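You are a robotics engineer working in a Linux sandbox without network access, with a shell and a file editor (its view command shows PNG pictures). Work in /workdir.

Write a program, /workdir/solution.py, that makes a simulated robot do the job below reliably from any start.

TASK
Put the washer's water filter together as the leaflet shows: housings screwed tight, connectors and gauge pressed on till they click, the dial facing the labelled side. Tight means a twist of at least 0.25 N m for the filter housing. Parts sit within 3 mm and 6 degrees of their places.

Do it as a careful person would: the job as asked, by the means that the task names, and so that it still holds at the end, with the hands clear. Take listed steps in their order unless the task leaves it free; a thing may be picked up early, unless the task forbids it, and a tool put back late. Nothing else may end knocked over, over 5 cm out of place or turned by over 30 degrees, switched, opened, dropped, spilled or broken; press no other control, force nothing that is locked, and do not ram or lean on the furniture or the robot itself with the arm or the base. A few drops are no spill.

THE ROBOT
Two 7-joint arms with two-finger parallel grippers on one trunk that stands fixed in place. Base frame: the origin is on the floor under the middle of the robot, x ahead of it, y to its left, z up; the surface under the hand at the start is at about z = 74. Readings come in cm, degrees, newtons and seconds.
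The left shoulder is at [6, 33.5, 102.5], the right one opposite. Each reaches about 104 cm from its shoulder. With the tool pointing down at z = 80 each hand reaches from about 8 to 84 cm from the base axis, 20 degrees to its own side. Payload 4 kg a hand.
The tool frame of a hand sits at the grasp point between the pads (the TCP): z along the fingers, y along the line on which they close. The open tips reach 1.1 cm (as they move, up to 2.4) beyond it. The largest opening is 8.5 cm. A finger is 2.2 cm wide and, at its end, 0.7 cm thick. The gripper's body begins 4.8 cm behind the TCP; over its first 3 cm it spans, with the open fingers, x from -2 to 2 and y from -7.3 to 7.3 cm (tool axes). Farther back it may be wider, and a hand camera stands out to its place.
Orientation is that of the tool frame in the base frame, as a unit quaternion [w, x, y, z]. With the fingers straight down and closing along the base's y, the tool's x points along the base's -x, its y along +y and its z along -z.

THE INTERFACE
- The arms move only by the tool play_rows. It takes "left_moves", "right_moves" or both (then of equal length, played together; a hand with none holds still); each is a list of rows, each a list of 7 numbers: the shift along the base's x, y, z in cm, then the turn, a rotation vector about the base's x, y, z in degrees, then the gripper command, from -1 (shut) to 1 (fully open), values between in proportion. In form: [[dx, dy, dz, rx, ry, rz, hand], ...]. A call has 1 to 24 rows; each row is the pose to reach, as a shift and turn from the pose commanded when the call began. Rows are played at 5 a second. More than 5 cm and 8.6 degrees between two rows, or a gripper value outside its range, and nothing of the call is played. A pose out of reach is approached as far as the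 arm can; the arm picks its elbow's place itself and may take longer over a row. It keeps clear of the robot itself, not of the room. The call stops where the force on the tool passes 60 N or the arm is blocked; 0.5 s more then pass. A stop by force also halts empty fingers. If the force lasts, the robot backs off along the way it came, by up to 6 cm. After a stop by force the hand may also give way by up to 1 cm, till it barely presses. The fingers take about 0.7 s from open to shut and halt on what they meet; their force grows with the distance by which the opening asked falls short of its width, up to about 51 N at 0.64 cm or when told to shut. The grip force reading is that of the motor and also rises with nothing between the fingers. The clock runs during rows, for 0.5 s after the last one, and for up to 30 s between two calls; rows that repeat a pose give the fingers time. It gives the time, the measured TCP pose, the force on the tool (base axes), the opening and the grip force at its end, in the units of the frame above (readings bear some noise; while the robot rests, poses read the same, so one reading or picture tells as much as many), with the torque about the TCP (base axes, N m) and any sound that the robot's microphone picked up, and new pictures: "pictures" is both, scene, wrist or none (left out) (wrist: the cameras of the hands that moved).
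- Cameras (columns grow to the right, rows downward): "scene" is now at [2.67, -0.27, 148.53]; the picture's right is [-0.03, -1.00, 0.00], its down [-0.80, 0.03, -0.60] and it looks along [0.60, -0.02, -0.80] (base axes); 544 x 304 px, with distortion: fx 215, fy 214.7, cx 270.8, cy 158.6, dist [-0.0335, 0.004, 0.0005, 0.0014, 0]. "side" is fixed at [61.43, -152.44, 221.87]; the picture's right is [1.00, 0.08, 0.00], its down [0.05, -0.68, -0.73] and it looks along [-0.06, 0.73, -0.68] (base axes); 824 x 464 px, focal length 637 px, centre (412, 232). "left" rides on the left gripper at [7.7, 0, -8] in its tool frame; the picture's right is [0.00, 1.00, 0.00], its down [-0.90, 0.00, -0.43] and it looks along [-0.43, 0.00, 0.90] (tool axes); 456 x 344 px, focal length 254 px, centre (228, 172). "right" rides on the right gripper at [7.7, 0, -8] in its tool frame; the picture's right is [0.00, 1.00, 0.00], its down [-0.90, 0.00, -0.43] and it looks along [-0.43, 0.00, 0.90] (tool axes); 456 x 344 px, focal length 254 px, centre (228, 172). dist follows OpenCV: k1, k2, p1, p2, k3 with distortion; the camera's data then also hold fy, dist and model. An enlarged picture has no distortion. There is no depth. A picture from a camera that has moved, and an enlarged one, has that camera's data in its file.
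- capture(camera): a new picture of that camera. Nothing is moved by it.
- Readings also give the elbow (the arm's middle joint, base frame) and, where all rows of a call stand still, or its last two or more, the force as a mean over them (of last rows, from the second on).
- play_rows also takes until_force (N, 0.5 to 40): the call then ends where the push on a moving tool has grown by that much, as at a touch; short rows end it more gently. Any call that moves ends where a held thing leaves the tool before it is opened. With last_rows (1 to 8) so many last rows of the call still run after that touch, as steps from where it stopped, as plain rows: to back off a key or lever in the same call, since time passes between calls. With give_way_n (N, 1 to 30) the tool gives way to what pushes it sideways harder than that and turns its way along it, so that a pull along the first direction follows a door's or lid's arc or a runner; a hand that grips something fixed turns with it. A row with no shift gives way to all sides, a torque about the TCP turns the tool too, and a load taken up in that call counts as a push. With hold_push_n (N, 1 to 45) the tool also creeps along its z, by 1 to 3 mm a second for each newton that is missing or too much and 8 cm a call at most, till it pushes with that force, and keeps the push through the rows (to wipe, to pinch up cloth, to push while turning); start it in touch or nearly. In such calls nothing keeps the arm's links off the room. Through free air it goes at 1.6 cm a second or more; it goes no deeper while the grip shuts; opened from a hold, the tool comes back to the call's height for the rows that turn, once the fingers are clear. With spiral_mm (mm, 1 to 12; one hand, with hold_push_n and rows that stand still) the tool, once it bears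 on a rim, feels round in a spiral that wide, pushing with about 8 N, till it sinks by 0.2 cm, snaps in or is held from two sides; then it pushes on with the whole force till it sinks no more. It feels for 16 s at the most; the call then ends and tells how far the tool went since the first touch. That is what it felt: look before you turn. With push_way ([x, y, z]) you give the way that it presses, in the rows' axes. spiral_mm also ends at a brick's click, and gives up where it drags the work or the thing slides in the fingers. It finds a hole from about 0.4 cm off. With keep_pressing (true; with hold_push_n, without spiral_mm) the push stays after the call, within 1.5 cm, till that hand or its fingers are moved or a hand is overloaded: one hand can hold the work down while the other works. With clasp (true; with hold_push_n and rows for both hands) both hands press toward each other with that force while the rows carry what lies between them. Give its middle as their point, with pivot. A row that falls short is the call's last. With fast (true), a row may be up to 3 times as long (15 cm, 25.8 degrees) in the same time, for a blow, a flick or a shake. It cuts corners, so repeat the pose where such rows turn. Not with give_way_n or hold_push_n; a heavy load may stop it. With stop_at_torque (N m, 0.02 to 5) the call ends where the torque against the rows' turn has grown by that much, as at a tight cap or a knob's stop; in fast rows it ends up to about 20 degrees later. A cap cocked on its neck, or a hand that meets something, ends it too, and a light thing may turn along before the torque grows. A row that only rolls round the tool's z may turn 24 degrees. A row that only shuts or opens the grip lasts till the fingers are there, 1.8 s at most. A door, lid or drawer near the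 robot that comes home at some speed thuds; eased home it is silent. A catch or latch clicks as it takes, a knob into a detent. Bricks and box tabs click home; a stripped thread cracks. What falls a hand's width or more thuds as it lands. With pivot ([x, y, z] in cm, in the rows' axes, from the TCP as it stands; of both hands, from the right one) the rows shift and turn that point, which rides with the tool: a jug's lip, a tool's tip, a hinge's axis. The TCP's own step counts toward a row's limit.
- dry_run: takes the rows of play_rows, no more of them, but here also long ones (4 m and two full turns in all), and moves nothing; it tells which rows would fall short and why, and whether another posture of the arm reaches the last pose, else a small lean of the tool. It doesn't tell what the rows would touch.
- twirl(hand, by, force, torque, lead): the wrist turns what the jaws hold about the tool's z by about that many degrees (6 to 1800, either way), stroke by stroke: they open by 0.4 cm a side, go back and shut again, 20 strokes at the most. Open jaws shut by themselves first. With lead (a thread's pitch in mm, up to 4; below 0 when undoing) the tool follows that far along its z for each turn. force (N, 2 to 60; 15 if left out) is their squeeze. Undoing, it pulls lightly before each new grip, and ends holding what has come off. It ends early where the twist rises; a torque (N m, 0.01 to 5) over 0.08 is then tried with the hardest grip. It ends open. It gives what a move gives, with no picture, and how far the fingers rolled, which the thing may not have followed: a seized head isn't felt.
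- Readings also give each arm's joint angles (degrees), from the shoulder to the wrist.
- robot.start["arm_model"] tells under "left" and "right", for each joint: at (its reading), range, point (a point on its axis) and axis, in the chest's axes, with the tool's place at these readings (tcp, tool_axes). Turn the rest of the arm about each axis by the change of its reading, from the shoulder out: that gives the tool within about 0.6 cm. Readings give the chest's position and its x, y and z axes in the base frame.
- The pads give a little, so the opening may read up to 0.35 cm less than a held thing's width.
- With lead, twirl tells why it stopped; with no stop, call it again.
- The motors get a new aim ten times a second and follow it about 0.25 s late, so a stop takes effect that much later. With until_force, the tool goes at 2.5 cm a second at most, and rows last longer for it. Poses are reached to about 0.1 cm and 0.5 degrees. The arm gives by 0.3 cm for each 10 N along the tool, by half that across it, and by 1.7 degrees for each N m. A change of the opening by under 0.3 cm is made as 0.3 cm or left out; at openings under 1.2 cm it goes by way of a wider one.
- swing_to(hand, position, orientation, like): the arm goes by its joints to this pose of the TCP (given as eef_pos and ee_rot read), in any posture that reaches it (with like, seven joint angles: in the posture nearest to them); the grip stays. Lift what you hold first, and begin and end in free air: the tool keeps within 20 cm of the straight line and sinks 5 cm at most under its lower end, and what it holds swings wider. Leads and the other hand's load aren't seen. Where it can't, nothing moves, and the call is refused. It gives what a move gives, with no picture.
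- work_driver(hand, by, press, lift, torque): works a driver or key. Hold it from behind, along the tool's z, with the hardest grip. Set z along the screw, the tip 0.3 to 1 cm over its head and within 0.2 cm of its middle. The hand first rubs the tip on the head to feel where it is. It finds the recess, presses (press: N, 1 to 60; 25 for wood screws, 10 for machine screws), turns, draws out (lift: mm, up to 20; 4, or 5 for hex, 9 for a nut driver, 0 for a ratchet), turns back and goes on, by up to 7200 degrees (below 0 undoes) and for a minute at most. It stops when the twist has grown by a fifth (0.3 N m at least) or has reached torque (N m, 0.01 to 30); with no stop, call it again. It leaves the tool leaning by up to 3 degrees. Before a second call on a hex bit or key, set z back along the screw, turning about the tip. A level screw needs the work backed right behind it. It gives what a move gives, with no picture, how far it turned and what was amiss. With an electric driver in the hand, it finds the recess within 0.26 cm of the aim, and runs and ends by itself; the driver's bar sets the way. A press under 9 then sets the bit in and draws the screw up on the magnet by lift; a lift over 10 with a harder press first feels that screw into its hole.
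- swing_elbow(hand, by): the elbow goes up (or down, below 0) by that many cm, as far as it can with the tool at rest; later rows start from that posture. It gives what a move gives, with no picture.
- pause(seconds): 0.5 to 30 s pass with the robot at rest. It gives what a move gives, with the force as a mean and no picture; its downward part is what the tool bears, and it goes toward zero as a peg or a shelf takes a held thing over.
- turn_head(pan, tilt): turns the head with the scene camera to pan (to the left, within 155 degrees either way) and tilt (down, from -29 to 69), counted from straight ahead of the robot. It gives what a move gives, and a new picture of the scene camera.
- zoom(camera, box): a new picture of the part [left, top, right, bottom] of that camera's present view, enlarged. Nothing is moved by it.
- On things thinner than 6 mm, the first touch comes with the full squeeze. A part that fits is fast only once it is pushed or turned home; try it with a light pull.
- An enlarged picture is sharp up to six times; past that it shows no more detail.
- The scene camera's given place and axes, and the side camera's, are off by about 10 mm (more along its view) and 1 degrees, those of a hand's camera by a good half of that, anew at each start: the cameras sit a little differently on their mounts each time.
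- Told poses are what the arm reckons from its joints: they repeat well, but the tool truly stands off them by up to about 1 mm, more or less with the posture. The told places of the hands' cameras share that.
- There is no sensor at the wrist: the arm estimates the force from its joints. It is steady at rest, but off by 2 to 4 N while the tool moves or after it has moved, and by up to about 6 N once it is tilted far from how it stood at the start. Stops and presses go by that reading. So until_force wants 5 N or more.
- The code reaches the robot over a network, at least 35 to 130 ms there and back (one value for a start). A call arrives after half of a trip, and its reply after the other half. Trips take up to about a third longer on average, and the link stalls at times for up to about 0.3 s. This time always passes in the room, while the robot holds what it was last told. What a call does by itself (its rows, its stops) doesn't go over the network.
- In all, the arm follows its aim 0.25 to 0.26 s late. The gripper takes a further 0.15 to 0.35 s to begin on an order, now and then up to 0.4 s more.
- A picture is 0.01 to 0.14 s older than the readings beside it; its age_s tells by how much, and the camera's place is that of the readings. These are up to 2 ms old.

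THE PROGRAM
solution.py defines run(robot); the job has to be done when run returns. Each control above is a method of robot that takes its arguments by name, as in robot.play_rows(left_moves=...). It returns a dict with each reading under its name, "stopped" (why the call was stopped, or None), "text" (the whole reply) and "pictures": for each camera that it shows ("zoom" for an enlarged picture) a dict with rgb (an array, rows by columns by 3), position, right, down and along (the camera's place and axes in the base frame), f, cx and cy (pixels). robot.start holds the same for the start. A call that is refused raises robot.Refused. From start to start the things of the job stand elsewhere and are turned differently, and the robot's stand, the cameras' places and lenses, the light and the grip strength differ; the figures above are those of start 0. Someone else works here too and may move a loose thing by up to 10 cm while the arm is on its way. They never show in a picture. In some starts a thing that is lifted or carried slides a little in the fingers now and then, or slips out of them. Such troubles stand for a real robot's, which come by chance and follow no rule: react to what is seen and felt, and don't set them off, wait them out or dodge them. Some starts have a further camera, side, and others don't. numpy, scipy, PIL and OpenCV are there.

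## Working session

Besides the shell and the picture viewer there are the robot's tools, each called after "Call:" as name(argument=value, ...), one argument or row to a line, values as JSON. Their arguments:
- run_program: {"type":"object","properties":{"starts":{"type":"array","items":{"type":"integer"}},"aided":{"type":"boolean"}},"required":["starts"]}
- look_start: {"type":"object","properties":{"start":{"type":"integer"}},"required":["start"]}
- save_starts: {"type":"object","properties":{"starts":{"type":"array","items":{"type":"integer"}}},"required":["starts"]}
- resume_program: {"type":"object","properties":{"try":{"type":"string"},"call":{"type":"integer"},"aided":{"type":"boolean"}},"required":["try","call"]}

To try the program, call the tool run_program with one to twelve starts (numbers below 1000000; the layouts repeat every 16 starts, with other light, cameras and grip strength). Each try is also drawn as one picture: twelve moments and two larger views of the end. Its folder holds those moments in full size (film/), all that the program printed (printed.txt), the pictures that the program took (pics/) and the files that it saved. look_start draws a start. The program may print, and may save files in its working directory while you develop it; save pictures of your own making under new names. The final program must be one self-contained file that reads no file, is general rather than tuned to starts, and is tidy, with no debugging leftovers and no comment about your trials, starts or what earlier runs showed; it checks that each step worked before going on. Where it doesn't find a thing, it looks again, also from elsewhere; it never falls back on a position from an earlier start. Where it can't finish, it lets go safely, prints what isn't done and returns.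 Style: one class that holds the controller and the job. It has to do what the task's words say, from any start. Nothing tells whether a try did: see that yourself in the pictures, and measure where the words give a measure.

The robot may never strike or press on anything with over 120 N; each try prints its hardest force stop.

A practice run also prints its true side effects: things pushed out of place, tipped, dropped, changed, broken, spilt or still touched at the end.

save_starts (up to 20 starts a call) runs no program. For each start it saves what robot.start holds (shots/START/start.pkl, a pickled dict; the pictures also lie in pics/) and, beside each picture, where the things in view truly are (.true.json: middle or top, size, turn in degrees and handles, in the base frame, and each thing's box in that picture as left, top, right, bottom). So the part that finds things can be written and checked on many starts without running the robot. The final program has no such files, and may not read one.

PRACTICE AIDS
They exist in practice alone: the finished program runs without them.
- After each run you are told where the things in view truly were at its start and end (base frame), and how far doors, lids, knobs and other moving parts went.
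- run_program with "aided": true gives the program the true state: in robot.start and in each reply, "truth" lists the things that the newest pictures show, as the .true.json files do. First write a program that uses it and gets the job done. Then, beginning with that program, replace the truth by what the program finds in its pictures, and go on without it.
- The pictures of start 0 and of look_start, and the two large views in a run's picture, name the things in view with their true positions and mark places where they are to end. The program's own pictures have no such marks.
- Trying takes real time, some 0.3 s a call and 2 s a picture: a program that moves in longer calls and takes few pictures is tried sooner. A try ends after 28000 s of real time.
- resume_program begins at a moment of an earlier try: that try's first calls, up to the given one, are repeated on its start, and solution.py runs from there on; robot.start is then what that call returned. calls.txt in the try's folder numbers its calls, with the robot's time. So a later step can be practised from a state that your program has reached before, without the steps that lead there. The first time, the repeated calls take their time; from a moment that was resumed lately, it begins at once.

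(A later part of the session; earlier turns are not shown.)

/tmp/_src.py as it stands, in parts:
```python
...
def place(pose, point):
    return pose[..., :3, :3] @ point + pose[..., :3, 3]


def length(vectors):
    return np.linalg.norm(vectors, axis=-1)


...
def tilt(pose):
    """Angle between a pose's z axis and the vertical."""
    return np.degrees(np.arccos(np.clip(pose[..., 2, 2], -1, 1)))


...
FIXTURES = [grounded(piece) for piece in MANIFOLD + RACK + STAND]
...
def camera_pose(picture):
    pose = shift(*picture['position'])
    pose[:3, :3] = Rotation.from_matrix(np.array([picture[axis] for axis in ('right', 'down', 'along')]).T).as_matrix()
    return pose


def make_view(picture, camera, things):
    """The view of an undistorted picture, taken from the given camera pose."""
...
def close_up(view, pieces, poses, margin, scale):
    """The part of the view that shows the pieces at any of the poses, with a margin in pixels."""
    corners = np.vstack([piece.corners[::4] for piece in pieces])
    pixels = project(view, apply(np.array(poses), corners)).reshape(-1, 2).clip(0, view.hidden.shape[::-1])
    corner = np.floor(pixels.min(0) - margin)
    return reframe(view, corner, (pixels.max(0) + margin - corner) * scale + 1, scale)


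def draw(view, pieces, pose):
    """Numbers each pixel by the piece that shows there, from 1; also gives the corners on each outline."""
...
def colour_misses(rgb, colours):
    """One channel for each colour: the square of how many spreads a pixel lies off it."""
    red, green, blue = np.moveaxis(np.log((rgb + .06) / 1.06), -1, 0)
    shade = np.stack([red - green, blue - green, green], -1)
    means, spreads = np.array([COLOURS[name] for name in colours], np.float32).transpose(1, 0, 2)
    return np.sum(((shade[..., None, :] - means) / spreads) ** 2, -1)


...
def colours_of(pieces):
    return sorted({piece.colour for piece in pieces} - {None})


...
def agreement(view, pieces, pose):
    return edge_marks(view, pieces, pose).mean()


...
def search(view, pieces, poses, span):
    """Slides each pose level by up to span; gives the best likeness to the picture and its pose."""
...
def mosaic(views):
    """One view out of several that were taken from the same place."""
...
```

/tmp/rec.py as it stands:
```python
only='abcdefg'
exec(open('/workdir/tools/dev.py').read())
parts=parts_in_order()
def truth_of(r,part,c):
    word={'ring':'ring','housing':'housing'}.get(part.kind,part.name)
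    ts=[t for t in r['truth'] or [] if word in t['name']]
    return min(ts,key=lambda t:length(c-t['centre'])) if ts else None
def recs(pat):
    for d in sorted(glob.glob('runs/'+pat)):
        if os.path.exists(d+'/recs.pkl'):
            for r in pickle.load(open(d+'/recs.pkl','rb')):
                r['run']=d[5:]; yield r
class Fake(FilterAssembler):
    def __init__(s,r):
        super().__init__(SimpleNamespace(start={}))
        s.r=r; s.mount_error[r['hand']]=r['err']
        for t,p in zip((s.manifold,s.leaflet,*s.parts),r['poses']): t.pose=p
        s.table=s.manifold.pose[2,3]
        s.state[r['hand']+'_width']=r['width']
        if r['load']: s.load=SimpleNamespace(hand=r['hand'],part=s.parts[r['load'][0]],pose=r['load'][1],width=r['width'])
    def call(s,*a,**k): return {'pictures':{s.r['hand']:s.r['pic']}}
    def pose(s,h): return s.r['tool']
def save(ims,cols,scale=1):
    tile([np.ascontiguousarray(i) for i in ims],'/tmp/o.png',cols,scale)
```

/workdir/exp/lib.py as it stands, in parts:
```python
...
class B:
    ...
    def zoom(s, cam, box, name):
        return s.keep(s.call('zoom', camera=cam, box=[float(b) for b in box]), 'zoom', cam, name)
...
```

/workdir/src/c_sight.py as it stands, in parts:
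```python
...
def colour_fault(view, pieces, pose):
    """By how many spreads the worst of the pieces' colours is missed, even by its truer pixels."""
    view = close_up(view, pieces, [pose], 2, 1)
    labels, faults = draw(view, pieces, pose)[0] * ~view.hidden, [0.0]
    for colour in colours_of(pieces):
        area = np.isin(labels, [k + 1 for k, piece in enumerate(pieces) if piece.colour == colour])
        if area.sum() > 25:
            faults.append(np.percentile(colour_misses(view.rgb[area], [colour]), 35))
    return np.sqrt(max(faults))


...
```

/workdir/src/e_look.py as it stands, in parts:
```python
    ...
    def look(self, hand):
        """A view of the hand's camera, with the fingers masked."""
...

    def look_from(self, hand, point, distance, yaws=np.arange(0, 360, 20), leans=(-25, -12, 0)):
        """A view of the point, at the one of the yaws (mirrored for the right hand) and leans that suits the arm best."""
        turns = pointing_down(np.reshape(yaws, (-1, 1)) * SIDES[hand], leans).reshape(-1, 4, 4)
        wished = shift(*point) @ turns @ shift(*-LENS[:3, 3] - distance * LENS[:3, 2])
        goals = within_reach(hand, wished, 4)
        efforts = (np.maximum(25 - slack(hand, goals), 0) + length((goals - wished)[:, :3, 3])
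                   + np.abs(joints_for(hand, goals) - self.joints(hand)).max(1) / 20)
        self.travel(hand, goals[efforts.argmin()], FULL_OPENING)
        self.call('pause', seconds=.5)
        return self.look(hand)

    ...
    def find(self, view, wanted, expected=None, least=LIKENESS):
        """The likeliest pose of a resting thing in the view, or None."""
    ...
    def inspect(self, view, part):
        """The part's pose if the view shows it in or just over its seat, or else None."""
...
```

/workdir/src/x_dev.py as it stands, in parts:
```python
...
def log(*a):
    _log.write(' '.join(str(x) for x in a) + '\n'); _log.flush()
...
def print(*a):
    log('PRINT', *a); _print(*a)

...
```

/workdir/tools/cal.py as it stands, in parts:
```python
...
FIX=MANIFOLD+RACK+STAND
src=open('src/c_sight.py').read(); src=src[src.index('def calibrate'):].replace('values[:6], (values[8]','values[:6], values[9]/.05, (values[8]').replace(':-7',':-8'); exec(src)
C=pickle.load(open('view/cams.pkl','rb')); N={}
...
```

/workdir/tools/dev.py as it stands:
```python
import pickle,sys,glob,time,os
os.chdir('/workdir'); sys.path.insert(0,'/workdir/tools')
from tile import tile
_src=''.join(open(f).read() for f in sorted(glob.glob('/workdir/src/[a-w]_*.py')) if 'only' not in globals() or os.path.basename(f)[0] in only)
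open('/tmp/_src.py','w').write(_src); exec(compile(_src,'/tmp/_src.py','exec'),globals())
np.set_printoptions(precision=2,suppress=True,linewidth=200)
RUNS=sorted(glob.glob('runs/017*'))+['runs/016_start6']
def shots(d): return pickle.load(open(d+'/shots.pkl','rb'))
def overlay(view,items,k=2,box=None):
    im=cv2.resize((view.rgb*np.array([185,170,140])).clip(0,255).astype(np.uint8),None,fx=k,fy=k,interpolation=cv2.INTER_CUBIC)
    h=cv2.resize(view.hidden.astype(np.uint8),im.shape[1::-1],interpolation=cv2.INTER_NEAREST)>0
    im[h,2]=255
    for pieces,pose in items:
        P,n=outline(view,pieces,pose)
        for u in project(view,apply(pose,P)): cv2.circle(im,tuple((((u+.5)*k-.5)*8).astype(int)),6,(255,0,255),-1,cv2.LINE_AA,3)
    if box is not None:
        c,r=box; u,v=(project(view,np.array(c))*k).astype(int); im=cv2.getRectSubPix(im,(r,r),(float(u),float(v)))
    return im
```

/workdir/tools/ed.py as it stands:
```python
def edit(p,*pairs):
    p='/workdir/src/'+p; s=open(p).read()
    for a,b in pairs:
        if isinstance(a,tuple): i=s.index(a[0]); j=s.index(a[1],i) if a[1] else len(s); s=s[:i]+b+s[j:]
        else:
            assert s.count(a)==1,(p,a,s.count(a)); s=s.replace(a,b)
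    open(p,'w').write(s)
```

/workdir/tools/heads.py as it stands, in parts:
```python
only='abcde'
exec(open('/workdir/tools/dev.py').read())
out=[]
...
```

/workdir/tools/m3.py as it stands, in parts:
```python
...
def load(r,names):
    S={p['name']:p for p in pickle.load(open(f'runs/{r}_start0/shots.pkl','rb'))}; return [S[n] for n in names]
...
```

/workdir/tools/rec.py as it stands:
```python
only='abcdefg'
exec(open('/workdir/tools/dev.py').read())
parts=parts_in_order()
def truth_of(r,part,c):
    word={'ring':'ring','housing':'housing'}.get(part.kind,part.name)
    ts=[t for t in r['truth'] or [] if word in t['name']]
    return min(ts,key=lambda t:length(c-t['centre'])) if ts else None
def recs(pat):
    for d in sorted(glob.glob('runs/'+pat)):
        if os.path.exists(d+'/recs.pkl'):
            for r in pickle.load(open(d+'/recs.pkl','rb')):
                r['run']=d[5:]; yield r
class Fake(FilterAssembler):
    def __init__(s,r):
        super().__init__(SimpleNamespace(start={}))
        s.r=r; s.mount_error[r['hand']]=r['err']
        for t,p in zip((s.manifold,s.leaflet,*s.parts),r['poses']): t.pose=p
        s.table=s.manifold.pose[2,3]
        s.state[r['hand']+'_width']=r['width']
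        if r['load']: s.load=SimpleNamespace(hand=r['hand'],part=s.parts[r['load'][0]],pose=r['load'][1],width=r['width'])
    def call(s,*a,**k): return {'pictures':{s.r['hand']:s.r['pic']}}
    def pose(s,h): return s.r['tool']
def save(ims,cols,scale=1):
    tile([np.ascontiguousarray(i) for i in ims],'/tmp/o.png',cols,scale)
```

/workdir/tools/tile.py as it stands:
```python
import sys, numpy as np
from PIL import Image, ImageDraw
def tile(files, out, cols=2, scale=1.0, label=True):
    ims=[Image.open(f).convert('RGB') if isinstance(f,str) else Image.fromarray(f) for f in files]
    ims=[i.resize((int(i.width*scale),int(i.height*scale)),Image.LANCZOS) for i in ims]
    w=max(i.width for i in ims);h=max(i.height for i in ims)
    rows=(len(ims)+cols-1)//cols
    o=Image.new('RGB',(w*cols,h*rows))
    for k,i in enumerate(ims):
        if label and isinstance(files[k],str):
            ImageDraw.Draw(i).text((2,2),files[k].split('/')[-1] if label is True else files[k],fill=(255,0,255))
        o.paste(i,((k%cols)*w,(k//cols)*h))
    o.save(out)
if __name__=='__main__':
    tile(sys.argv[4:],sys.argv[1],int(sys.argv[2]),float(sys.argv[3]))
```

```bash
cd /workdir && grep -h -E "PRINT Look|LOOK from|NONE|NOPLAN|PUSH|SWING|CALLFAIL" runs/024_start*/log.txt /dev/null -H | grep -v start10/ | cut -c6-190
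```

```text
024_start0/log.txt:[245 t=584]    CALLFAIL play_rows the housing of the resin stage slipped out of the fingers stopped in row 5 (right hand): the held thing left the tool; the commanded
024_start0/log.txt:PRINT Looking again, as the housing of the resin stage slipped out of the fingers.
024_start0/log.txt:[249 t=588]  inspect None NONE
024_start0/log.txt:[270 t=620]    SWING 3.5
024_start0/log.txt:[321 t=798]    SWING 3.9
024_start0/log.txt:[331 t=816]    SWING 3.3
024_start0/log.txt:[349 t=844]    CALLFAIL play_rows the inlet connector slipped out of the fingers stopped in row 4 (left hand): the held thing left the tool; the commanded pose is now
024_start0/log.txt:PRINT Looking again, as the inlet connector slipped out of the fingers.
024_start0/log.txt:[353 t=847]  inspect None NONE
024_start0/log.txt:[366 t=869]    SWING 5.5
024_start0/log.txt:[401 t=925]    SWING 2.8
024_start0/log.txt:[420 t=951]    SWING 2.7
024_start0/log.txt:[529 t=1092]  inspect None NONE
024_start0/log.txt:PRINT Looking again, as the gauge is not in its port.
024_start0/log.txt:[535 t=1098]  inspect None NONE
024_start11/log.txt:[55 t=87]  inspect None NONE
024_start11/log.txt:[94 t=142]  inspect None NONE
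024_start11/log.txt:[154 t=230]    SWING 3.0
024_start11/log.txt:[164 t=248]    SWING 4.3
024_start11/log.txt:[244 t=605]    SWING 2.5
024_start11/log.txt:[333 t=864]    SWING 2.6
024_start11/log.txt:[344 t=883]    SWING 3.3
024_start11/log.txt:[372 t=930]    SWING 2.8
024_start11/log.txt:[390 t=960]    SWING 2.9
024_start12/log.txt:[29 t=45]    SWING 2.6
024_start12/log.txt:[43 t=67]    SWING 2.2
024_start12/log.txt:[58 t=84]  inspect None NONE
024_start12/log.txt:[81 t=117]  inspect None NONE
024_start12/log.txt:[102 t=147]  inspect None NONE
024_start12/log.txt:[163 t=239]    SWING 5.2
024_start12/log.txt:[171 t=252]    CALLFAIL play_rows the housing of the sediment stage slipped out of the fingers stopped in row 19 (left hand): the held thing left the tool; the comma
024_start12/log.txt:PRINT Looking again, as the housing of the sediment stage slipped out of the fingers.
024_start12/log.txt:[175 t=263]    SWING 2.5
024_start12/log.txt:[178 t=265]  inspect None NONE
024_start12/log.txt:[239 t=469]    SWING 3.4
024_start12/log.txt:[249 t=488]    SWING 3.5
024_start12/log.txt:[360 t=870]    SWING 5.2
024_start12/log.txt:[370 t=885]    SWING 2.9
024_start12/log.txt:[400 t=938]    SWING 3.2
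024_start12/log.txt:[417 t=964]    SWING 3.1
024_start12/log.txt:[421 t=973]    SWING 2.3
024_start13/log.txt:[29 t=48]    SWING 2.7
024_start13/log.txt:[57 t=92]  inspect None NONE
024_start13/log.txt:[78 t=123]  inspect None NONE
024_start13/log.txt:[101 t=158]  inspect None NONE
024_start13/log.txt:[169 t=253]    SWING 2.7
024_start13/log.txt:[202 t=420]    SWING 4.3
024_start13/log.txt:[264 t=614]    CALLFAIL play_rows the housing of the resin stage slipped out of the fingers stopped in row 1 (right hand): the held thing left the tool; the commande
024_start13/log.txt:PRINT Looking again, as the housing of the resin stage slipped out of the fingers.
024_start13/log.txt:[270 t=620]  inspect None NONE
024_start13/log.txt:[306 t=774]    SWING 3.6
024_start13/log.txt:[316 t=791]    SWING 3.1
024_start13/log.txt:[370 t=879]    CALLFAIL play_rows the outlet connector slipped out of the fingers stopped in row 15 (right hand): the held thing left the tool; the commanded pose is
024_start13/log.txt:PRINT Looking again, as the outlet connector slipped out of the fingers.
024_start13/log.txt:[377 t=889]  inspect None NONE
024_start13/log.txt:[390 t=917]    SWING 3.7
024_start13/log.txt:[434 t=989]    SWING 2.8
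024_start14/log.txt:[29 t=47]    SWING 2.6
024_start14/log.txt:[92 t=137]  inspect None NONE
024_start14/log.txt:[153 t=227]    SWING 4.3
024_start14/log.txt:[200 t=405]    SWING 3.1
024_start14/log.txt:[210 t=425]    SWING 3.3
024_start14/log.txt:[296 t=774]    SWING 3.2
024_start14/log.txt:[307 t=792]    SWING 2.5
024_start14/log.txt:[318 t=811]    SWING 3.9
024_start14/log.txt:[328 t=826]    SWING 3.2
024_start14/log.txt:[365 t=886]    SWING 2.9
024_start15/log.txt:[41 t=76]    SWING 4.0
024_start15/log.txt:[71 t=113]  inspect None NONE
024_start15/log.txt:[94 t=149]  inspect None NONE
024_start15/log.txt:[116 t=180]  inspect None NONE
024_start15/log.txt:[185 t=284]    SWING 4.0
024_start15/log.txt:[219 t=455]    SWING 4.0
024_start15/log.txt:[394 t=943]    SWING 3.6
024_start15/log.txt:[413 t=975]    SWING 2.7
024_start2/log.txt:[29 t=45]    SWING 2.5
024_start2/log.txt:[51 t=83]    SWING 3.0
024_start2/log.txt:[60 t=98]    SWING 3.0
024_start2/log.txt:[75 t=115]  inspect None NONE
024_start2/log.txt:[115 t=170]  inspect None NONE
024_start2/log.txt:[146 t=217]    CALLFAIL play_rows the carbon cartridge slipped out of the fingers stopped in row 4 (right hand): the held thing left the tool; the commanded pose is n
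024_start2/log.txt:PRINT Looking again, as the carbon cartridge slipped out of the fingers.
024_start2/log.txt:[150 t=223]  inspect None NONE
024_start2/log.txt:[335 t=821]    SWING 2.5
024_start2/log.txt:[345 t=838]    SWING 3.1
024_start2/log.txt:[391 t=919]    SWING 2.8
024_start2/log.txt:[469 t=1028]  inspect None NONE
024_start2/log.txt:PRINT Looking again, as the gauge is not in its port.
024_start2/log.txt:[475 t=1034]  inspect None NONE
024_start4/log.txt:[54 t=95]  inspect None NONE
024_start4/log.txt:[76 t=125]  inspect None NONE
024_start4/log.txt:[99 t=163]  inspect None NONE
024_start4/log.txt:[161 t=262]    SWING 4.1
024_start4/log.txt:[366 t=951]    SWING 4.0
024_start4/log.txt:[383 t=982]    SWING 3.7
024_start4/log.txt:[427 t=1054]    SWING 3.5
024_start4/log.txt:[437 t=1077]    SWING 4.1
024_start6/log.txt:[2 t=10]    SWING 8.2
024_start6/log.txt:[31 t=52]    SWING 3.4
024_start6/log.txt:[41 t=65]    SWING 2.3
024_start6/log.txt:[60 t=92]  inspect None NONE
024_start6/log.txt:[91 t=140]    CALLFAIL play_rows the sealing ring of the resin stage slipped out of the fingers stopped in row 4 (right hand): the held thing left the tool; the comma
024_start6/log.txt:PRINT Looking again, as the sealing ring of the resin stage slipped out of the fingers.
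024_start6/log.txt:[274 t=750]    SWING 3.2
024_start6/log.txt:[282 t=762]    CALLFAIL play_rows the strainer slipped out of the fingers stopped in row 18 (right hand): the held thing left the tool; the commanded pose is now the 
024_start6/log.txt:PRINT Looking again, as the strainer slipped out of the fingers.
024_start6/log.txt:[285 t=769]    SWING 2.6
024_start6/log.txt:[290 t=777]  inspect None NONE
024_start6/log.txt:[300 t=782]  LOOK from above left [45. 10. 74.]
024_start8/log.txt:[54 t=86]  inspect None NONE
024_start8/log.txt:[62 t=100]    SWING 2.7
024_start8/log.txt:[77 t=119]  inspect None NONE
024_start8/log.txt:[238 t=571]    SWING 3.9
024_start8/log.txt:[248 t=588]    SWING 3.4
024_start8/log.txt:[303 t=781]    SWING 3.4
024_start8/log.txt:[323 t=819]    SWING 2.7
024_start9/log.txt:[29 t=45]    SWING 2.5
024_start9/log.txt:[57 t=86]  inspect None NONE
024_start9/log.txt:[80 t=122]  inspect None NONE
024_start9/log.txt:[101 t=150]  inspect None NONE
024_start9/log.txt:[114 t=170]    CALLFAIL play_rows the sediment cartridge slipped out of the fingers stopped in row 8 (right hand): the held thing left the tool; the commanded pose is
024_start9/log.txt:PRINT Looking again, as the sediment cartridge slipped out of the fingers.
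024_start9/log.txt:[120 t=181]  inspect None NONE
024_start9/log.txt:[189 t=286]    SWING 3.3
024_start9/log.txt:[310 t=779]    SWING 3.0
024_start9/log.txt:[327 t=806]    SWING 2.8
024_start9/log.txt:[350 t=846]    SWING 5.3
024_start9/log.txt:[360 t=861]    SWING 2.9
024_start9/log.txt:[377 t=887]    CALLFAIL play_rows the inlet connector slipped out of the fingers stopped in row 9 (left hand): the held thing left the tool; the commanded pose is now
024_start9/log.txt:PRINT Looking again, as the inlet connector slipped out of the fingers.
024_start9/log.txt:[381 t=891]  inspect None NONE
024_start9/log.txt:[403 t=923]    CALLFAIL swing_to the inlet connector slipped out of the fingers stopped (left hand): the held thing left the tool; the commanded pose is now the measu
024_start9/log.txt:PRINT Looking again, as the inlet connector slipped out of the fingers.
024_start9/log.txt:[410 t=934]  inspect None NONE
024_start9/log.txt:[423 t=950]    SWING 2.3
024_start9/log.txt:[434 t=967]    SWING 2.6
024_start9/log.txt:[472 t=1026]    SWING 3.0
024_start9/log.txt:[507 t=1080]    SWING 3.8
024_start9/log.txt:[516 t=1096]    SWING 3.3
```

```bash
cd /workdir && sed -i 's/leans=(-25, -12, 0)/leans=np.array([-25, -12, 0])/' src/e_look.py && cat runs/024_start10/pics/007_zoom.json; echo; cat >> tools/dev.py <<'EOF'
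import json
def pic_of(path):
    j=json.load(open(path[:-4]+'.json')); j['rgb']=cv2.imread(path)[...,::-1].copy(); return j
EOF
head -12 runs/024_start10/calls.txt | cut -c1-150; ls runs/024_start9/pics | wc -l; cat tools/insp.py
```

```text
{"position": [3.07, 0.01, 149.04], "right": [0.0009, -1.0, 0.0], "down": [-0.766, -0.0007, -0.6428], "along": [0.6428, 0.0006, -0.766], "f": 825.4, "cx": 767.4, "cy": 224.1, "age_s": 0.035}
1 3.9 s play_rows
2 5.4 s play_rows
3 8.7 s play_rows
4 9.5 s play_rows
5 10.6 s turn_head
6 10.7 s zoom
7 10.7 s zoom
8 10.8 s zoom
9 10.9 s zoom
10 10.9 s zoom
11 11.0 s zoom
12 11.1 s zoom
218
exec(open('/workdir/tools/rec.py').read())
import collections
E=collections.defaultdict(list)
for r in recs(sys.argv[1]):
    if r['tag'].startswith('inspect'):
        f=Fake(r); k=[p.name for p in f.parts].index(r['tag'][8:]); v=f.look(r['hand'])
        for j,real in [(k,True)]+([(k+3,False)] if k<6 else [(k+1,False)] if k==9 else []):
            part=f.parts[j]; a,P=f.inspect(v,part); seat=f.manifold.pose@part.seat
            t=truth_of(r,part,place(seat,part.middle)); 
            if real and (t is None or length((t['centre']-place(seat,part.middle))[:2])>.5): continue
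            dz=P[2,3]-seat[2,3]; tz=t['centre'][2]-place(seat,part.middle)[2] if real else 0
            E[part.kind,real].append((a,search(v,part.pieces,[P],0)[0],dz-tz,length((P-seat)[:2,3]),tilt(P)))
for k in sorted(E): print(k,len(E[k]),'min',np.min(E[k],0),'max',np.max(E[k],0))
```

```bash
cd /workdir && cat >> tools/dev.py <<'EOF'
def head_views(run,first,known=(),err=np.eye(4)):
    """mosaic and leaflet view from the 7 zooms that begin at picture number first"""
    ps=[pic_of(f'runs/{run}/pics/{first+k:03d}_zoom.png') for k in range(7)]
    vs=[make_view(p,camera_pose(p)@err,known) for p in ps]
    return mosaic(vs[:-1]),vs[-1]
def faults(view,pieces,pose):
    view=close_up(view,pieces,[pose],2,1); labels=draw(view,pieces,pose)[0]*~view.hidden; out={}
    for colour in colours_of(pieces):
        area=np.isin(labels,[k+1 for k,piece in enumerate(pieces) if piece.colour==colour])
        if area.sum()>25:
            r,g,b=np.moveaxis(np.log((view.rgb[area]+.06)/1.06),-1,0)
            out[colour]=(round(float(np.percentile(colour_misses(view.rgb[area],[colour]),35))**.5,1),np.median([r-g,b-g,g],1).round(2).tolist())
    return out
EOF
cat > /tmp/t3.py <<'EOF'
only='abcde'
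exec(open('/workdir/tools/dev.py').read())
class D(FilterAssembler):
    def refine(self,view,wanted,pose):
        r=super().refine(view,wanted,pose); self.c.append(r); return r
ims=[]
for run in sorted(glob.glob('runs/024*')):
    run=run[5:]; first=int(os.path.basename(sorted(glob.glob(f'runs/{run}/pics/*zoom.png'))[0])[:3])
    v,_=head_views(run,first); A=D(SimpleNamespace(start={})); A.c=[]
    P=A.find(v,A.manifold); m,Q=max(A.c,key=lambda c:c[0])
    print(run,P is not None,[round(float(c[0]),2) for c in A.c],Q[:3,3],'search',round(search(v,FIXTURES,[Q],0)[0],2),'agree',round(agreement(v,FIXTURES,Q),2),{k:x[0] for k,x in faults(v,FIXTURES,Q).items()})
    if run.endswith('10'): ims.append(overlay(v,[(FIXTURES,Q)],1))
tile(ims,'/tmp/o.png',1,1)
EOF
python /tmp/t3.py
```

```text
024_start0 True [0.8] [54.59 -2.05 74.08] search 0.88 agree 0.73 {'black': 1.4, 'blue': 1.2, 'brass': 2.3, 'cream': 1.8, 'dark': 1.0, 'green': 1.1, 'orange': 2.1, 'wood': 0.9}
024_start10 False [0.13, -5.32, -6.87, 0.1] [57.39  1.01 74.78] search 0.73 agree 0.57 {'black': 1.8, 'blue': 3.9, 'brass': 3.0, 'cream': 2.9, 'dark': 1.2, 'green': 1.2, 'orange': 1.8, 'wood': 0.8}
024_start11 True [0.74] [55.49  1.35 74.07] search 0.85 agree 0.69 {'black': 1.5, 'blue': 1.1, 'brass': 2.4, 'cream': 2.0, 'dark': 1.1, 'green': 0.9, 'orange': 1.7, 'wood': 0.9}
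024_start12 True [0.71, 0.68, 0.71] [55.94 -3.35 74.33] search 0.85 agree 0.67 {'black': 1.3, 'blue': 1.7, 'brass': 2.6, 'cream': 2.3, 'dark': 1.1, 'green': 0.9, 'orange': 2.0, 'wood': 1.0}
024_start13 True [0.77] [59.47  1.4  74.3 ] search 0.85 agree 0.7 {'black': 1.7, 'blue': 0.9, 'brass': 2.1, 'cream': 1.9, 'dark': 1.2, 'green': 0.9, 'orange': 1.8, 'wood': 0.8}
024_start14 True [0.78] [61.2   1.05 74.13] search 0.88 agree 0.71 {'black': 1.6, 'blue': 1.1, 'brass': 2.3, 'cream': 2.1, 'dark': 1.2, 'green': 1.1, 'orange': 1.6, 'wood': 0.9}
024_start15 True [0.75] [59.58 -9.14 74.41] search 0.84 agree 0.67 {'black': 1.5, 'blue': 1.2, 'brass': 2.2, 'cream': 1.7, 'dark': 1.1, 'green': 0.9, 'orange': 2.0, 'wood': 0.9}
024_start2 True [0.78] [62.51 -7.44 74.2 ] search 0.85 agree 0.73 {'black': 1.2, 'blue': 1.0, 'brass': 2.3, 'cream': 1.8, 'dark': 0.9, 'green': 1.0, 'orange': 2.1, 'wood': 0.9}
024_start4 True [0.76] [59.94  3.07 74.21] search 0.83 agree 0.7 {'black': 1.4, 'blue': 0.8, 'brass': 2.2, 'cream': 1.8, 'dark': 1.0, 'green': 0.8, 'orange': 1.9, 'wood': 0.9}
024_start6 True [0.78] [54.87  3.29 74.16] search 0.87 agree 0.72 {'black': 1.5, 'blue': 1.0, 'brass': 2.3, 'cream': 1.8, 'dark': 1.3, 'green': 0.9, 'orange': 1.7, 'wood': 0.9}
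024_start8 True [0.74] [62.66  0.93 74.29] search 0.84 agree 0.65 {'black': 1.6, 'blue': 1.2, 'brass': 2.1, 'cream': 1.8, 'dark': 1.1, 'green': 0.9, 'orange': 1.7, 'wood': 0.9}
024_start9 True [0.72, -6.15] [62.53 -9.06 74.49] search 0.82 agree 0.65 {'black': 1.2, 'blue': 2.0, 'brass': 2.3, 'cream': 2.2, 'dark': 1.0, 'green': 0.8, 'orange': 1.8, 'wood': 0.8}
```

View /tmp/o.png

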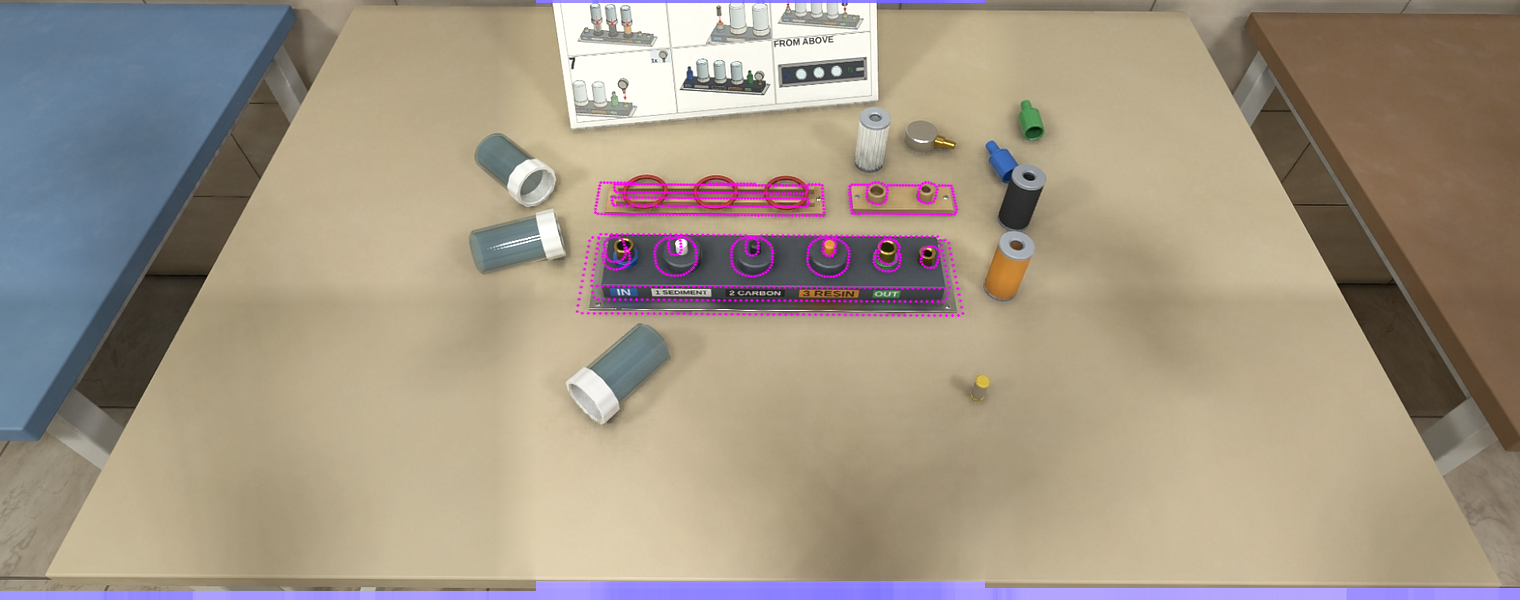

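```bash
cd /workdir && cat > /tmp/e.py <<'EOF'
exec(open('/workdir/tools/ed.py').read())
edit('c_sight.py',
('''By how many spreads the worst of the pieces' colours is missed, even by its truer pixels.''','''By how many spreads the worst of the pieces' main colours is missed, even by its truer pixels.'''),
('if area.sum() > 25:','if area.sum() > max(25, .06 * np.count_nonzero(labels)):'))
EOF
python /tmp/e.py; cat > tools/insp.py <<'EOF'
exec(open('/workdir/tools/rec.py').read())
import collections
E=collections.defaultdict(list); _rating=rating; last={}
def rating(view,pieces,pose):
    last.update(view=view,pose=pose,r=_rating(view,pieces,pose)); return last['r']
ims=[]
for i,r in enumerate(recs(sys.argv[1])):
    if r['tag'].startswith('inspect') and (len(sys.argv)<3 or sys.argv[2] in r['tag']):
        f=Fake(r); k=[p.name for p in f.parts].index(r['tag'][8:]); v=f.look(r['hand'])
        for j,own in [(k,True)]+([(k+3,False)] if k<6 else [(k+1,False)] if k==9 else []):
            part=f.parts[j]; ok=f.inspect(v,part) is not None; P=last['pose']; w=last['view']; seat=f.manifold.pose@part.seat
            t=truth_of(r,part,place(seat,part.middle))
            real=own and t is not None and length((t['centre']-place(seat,part.middle))[:2])<.5
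            dz=P[2,3]-seat[2,3]; tz=t['centre'][2]-place(seat,part.middle)[2] if real else 0
            row=(last['r'],agreement(w,part.pieces,P),search(w,part.pieces,[P],0)[0],colour_fault(w,part.pieces,P),dz-tz,length((P-seat)[:2,3]),tilt(P))
            E[part.kind,real].append(row)
            if ok!=real:
                print(r['run'],r['call'],part.name,'real',real,np.array(row),faults(w,part.pieces,P),t and t['centre']); ims.append(overlay(w,[(part.pieces,P)],2,(place(P,part.middle),260)))
for k in sorted(E): print(k,len(E[k]),'min',np.min(E[k],0),'max',np.max(E[k],0))
if ims: save(ims[:15],5)
EOF
python tools/insp.py '024*' | cut -c1-230
```

```text
024_start11 55 sealing ring of the sediment stage real True [-0.02  0.96 -1.    0.93  0.02  0.11  0.1 ] {'red': (0.9, [0.6899999976158142, 0.07999999821186066, -0.9900000095367432])} [55.9, 10.3, 76.9]
024_start11 94 sealing ring of the resin stage real True [-0.03  0.94 -1.    1.51  0.08  0.1   0.11] {'red': (1.5, [0.6200000047683716, 0.10000000149011612, -0.9800000190734863])} [55.9, -6.1, 76.9]
024_start12 58 sealing ring of the sediment stage real True [-0.02  0.96 -1.    0.84  0.03  0.08  0.12] {'red': (0.8, [0.6800000071525574, 0.07000000029802322, -1.0099999904632568])} [56.0, 5.2, 76.9]
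024_start12 81 sealing ring of the carbon stage real True [-0.03  0.95 -1.    1.63  0.    0.15  0.07] {'red': (1.6, [0.6299999952316284, 0.07999999821186066, -1.1699999570846558])} [56.0, -3.1, 76.9]
024_start12 102 sealing ring of the resin stage real True [-0.02  0.95 -1.    1.08  0.01  0.13  0.1 ] {'red': (1.1, [0.6700000166893005, 0.09000000357627869, -0.949999988079071])} [56.1, -11.2, 76.9]
024_start13 57 sealing ring of the sediment stage real True [-0.03  0.94 -1.    1.12  0.03  0.07  0.03] {'red': (1.1, [0.699999988079071, 0.05999999865889549, -1.0299999713897705])} [61.0, 10.1, 76.9]
024_start13 78 sealing ring of the carbon stage real True [-0.03  0.93 -1.    1.65  0.01  0.14  0.11] {'red': (1.6, [0.6499999761581421, 0.05999999865889549, -1.2000000476837158])} [61.0, 2.1, 76.9]
024_start13 101 sealing ring of the resin stage real True [-0.02  0.97 -1.    0.93  0.05  0.11  0.05] {'red': (0.9, [0.7099999785423279, 0.07999999821186066, -0.9700000286102295])} [61.0, -6.2, 76.9]
024_start14 92 sealing ring of the resin stage real True [-0.03  0.94 -1.    1.38  0.06  0.07  0.08] {'red': (1.4, [0.6600000262260437, 0.05999999865889549, -1.1100000143051147])} [61.0, -6.1, 76.9]
024_start15 71 sealing ring of the sediment stage real True [-0.04  0.92 -1.    1.55  0.01  0.11  0.19] {'red': (1.6, [0.6499999761581421, 0.05999999865889549, -1.0800000429153442])} [61.0, 0.3, 76.9]
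024_start15 94 sealing ring of the carbon stage real True [-0.04  0.92 -1.    1.52 -0.04  0.12  0.17] {'red': (1.5, [0.6399999856948853, 0.05999999865889549, -1.1299999952316284])} [61.0, -8.1, 76.9]
024_start15 116 sealing ring of the resin stage real True [-0.02  0.95 -1.    1.04  0.02  0.07  0.05] {'red': (1.0, [0.6700000166893005, 0.07999999821186066, -0.9300000071525574])} [61.0, -16.2, 76.9]
024_start2 75 sealing ring of the sediment stage real True [-0.02  0.95 -1.    1.44  0.01  0.12  0.17] {'red': (1.4, [0.6499999761581421, 0.05999999865889549, -1.1299999952316284])} [61.0, 0.3, 76.9]
024_start2 115 sealing ring of the resin stage real True [-0.03  0.94 -1.    1.47 -0.01  0.13  0.16] {'red': (1.5, [0.6399999856948853, 0.07000000029802322, -1.1399999856948853])} [61.0, -16.3, 76.9]
024_start4 54 sealing ring of the sediment stage real True [-0.02  0.96 -1.    0.73  0.01  0.11  0.16] {'red': (0.7, [0.7099999785423279, 0.05000000074505806, -0.9800000190734863])} [60.9, 10.2, 76.9]
024_start4 76 sealing ring of the carbon stage real True [-0.03  0.95 -1.    1.6   0.07  0.01  0.07] {'red': (1.6, [0.6399999856948853, 0.07000000029802322, -1.2000000476837158])} [60.9, 1.9, 76.9]
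024_start4 99 sealing ring of the resin stage real True [-0.03  0.94 -1.    1.69  0.06  0.05  0.13] {'red': (1.7, [0.6299999952316284, 0.05999999865889549, -1.2000000476837158])} [60.9, -6.2, 76.9]
024_start6 60 sealing ring of the sediment stage real True [-0.02  0.95 -1.    1.01  0.07  0.13  0.07] {'red': (1.0, [0.7200000286102295, 0.09000000357627869, -0.9700000286102295])} [56.0, 10.3, 76.9]
024_start8 54 sealing ring of the sediment stage real True [-0.02  0.95 -1.    0.84  0.08  0.06  0.04] {'red': (0.8, [0.699999988079071, 0.07000000029802322, -1.0099999904632568])} [61.0, 10.2, 76.9]
024_start8 77 sealing ring of the carbon stage real True [-0.03  0.94 -1.    1.5   0.02  0.07  0.1 ] {'red': (1.5, [0.6399999856948853, 0.05999999865889549, -1.159999966621399])} [61.0, 2.1, 76.9]
024_start9 57 sealing ring of the sediment stage real True [-0.04  0.92 -1.    1.65  0.03  0.05  0.03] {'red': (1.6, [0.6299999952316284, 0.07000000029802322, -1.159999966621399])} [61.0, 0.3, 76.9]
024_start9 80 sealing ring of the carbon stage real True [-0.03  0.94 -1.    1.48 -0.05  0.1   0.16] {'red': (1.5, [0.6700000166893005, 0.05999999865889549, -1.1699999570846558])} [61.0, -8.1, 76.9]
024_start9 101 sealing ring of the resin stage real True [-0.02  0.97 -1.    0.88  0.05  0.08  0.05] {'red': (0.9, [0.7200000286102295, 0.07000000029802322, -0.9900000095367432])} [61.0, -16.3, 76.9]
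('cartridge', False) 59 min [-6.2   0.09 -0.06  2.62 -0.19  0.    0.03] max [0.24 0.33 0.43 8.54 1.23 0.16 1.51]
('cartridge', np.True_) 33 min [ 0.63  0.65  0.61  0.57 -0.18  0.    0.09] max [0.91 0.93 0.94 1.7  0.16 0.16 0.74]
('connector', False) 16 min [-4.61  0.23 -0.05  4.66 -0.17  0.02  0.13] max [-0.72  0.53  0.34  7.6   0.4   0.12  1.18]
('connector', np.True_) 20 min [ 0.81  0.68  0.94  0.7  -0.04  0.03  0.03] max [0.89 0.81 1.02 1.11 0.07 0.13 1.46]
('gauge', np.False_) 4 min [ 0.32  0.18  0.46  1.88 -0.22  0.01  0.12] max [0.38 0.25 0.52 1.96 0.32 0.06 0.86]
('gauge', np.True_) 35 min [ 0.69  0.57  0.74  1.39 -0.16  0.01  0.07] max [0.79 0.72 0.86 2.02 0.11 0.11 1.12]
('housing', False) 38 min [-35.57   0.29   0.01   2.61  -0.11   0.01   0.12] max [ 0.4   0.58  0.44 17.48  0.44  0.15  1.27]
('housing', np.True_) 33 min [ 0.59  0.67  0.5   1.4  -0.08  0.01  0.22] max [0.76 0.76 0.77 2.2  0.28 0.13 1.68]
('ring', np.True_) 57 min [-0.04  0.9  -1.    0.73 -0.06  0.    0.01] max [1.04 0.97 1.11 2.   0.26 0.21 0.49]
('strainer', np.False_) 1 min [-0.65  0.4   0.11  4.46  1.55  0.01  0.15] max [-0.65  0.4   0.11  4.46  1.55  0.01  0.15]
('strainer', np.True_) 11 min [ 0.67  0.61  0.72  0.45 -0.08  0.01  0.1 ] max [0.98 0.93 1.03 1.43 0.31 0.11 0.9 ]
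```

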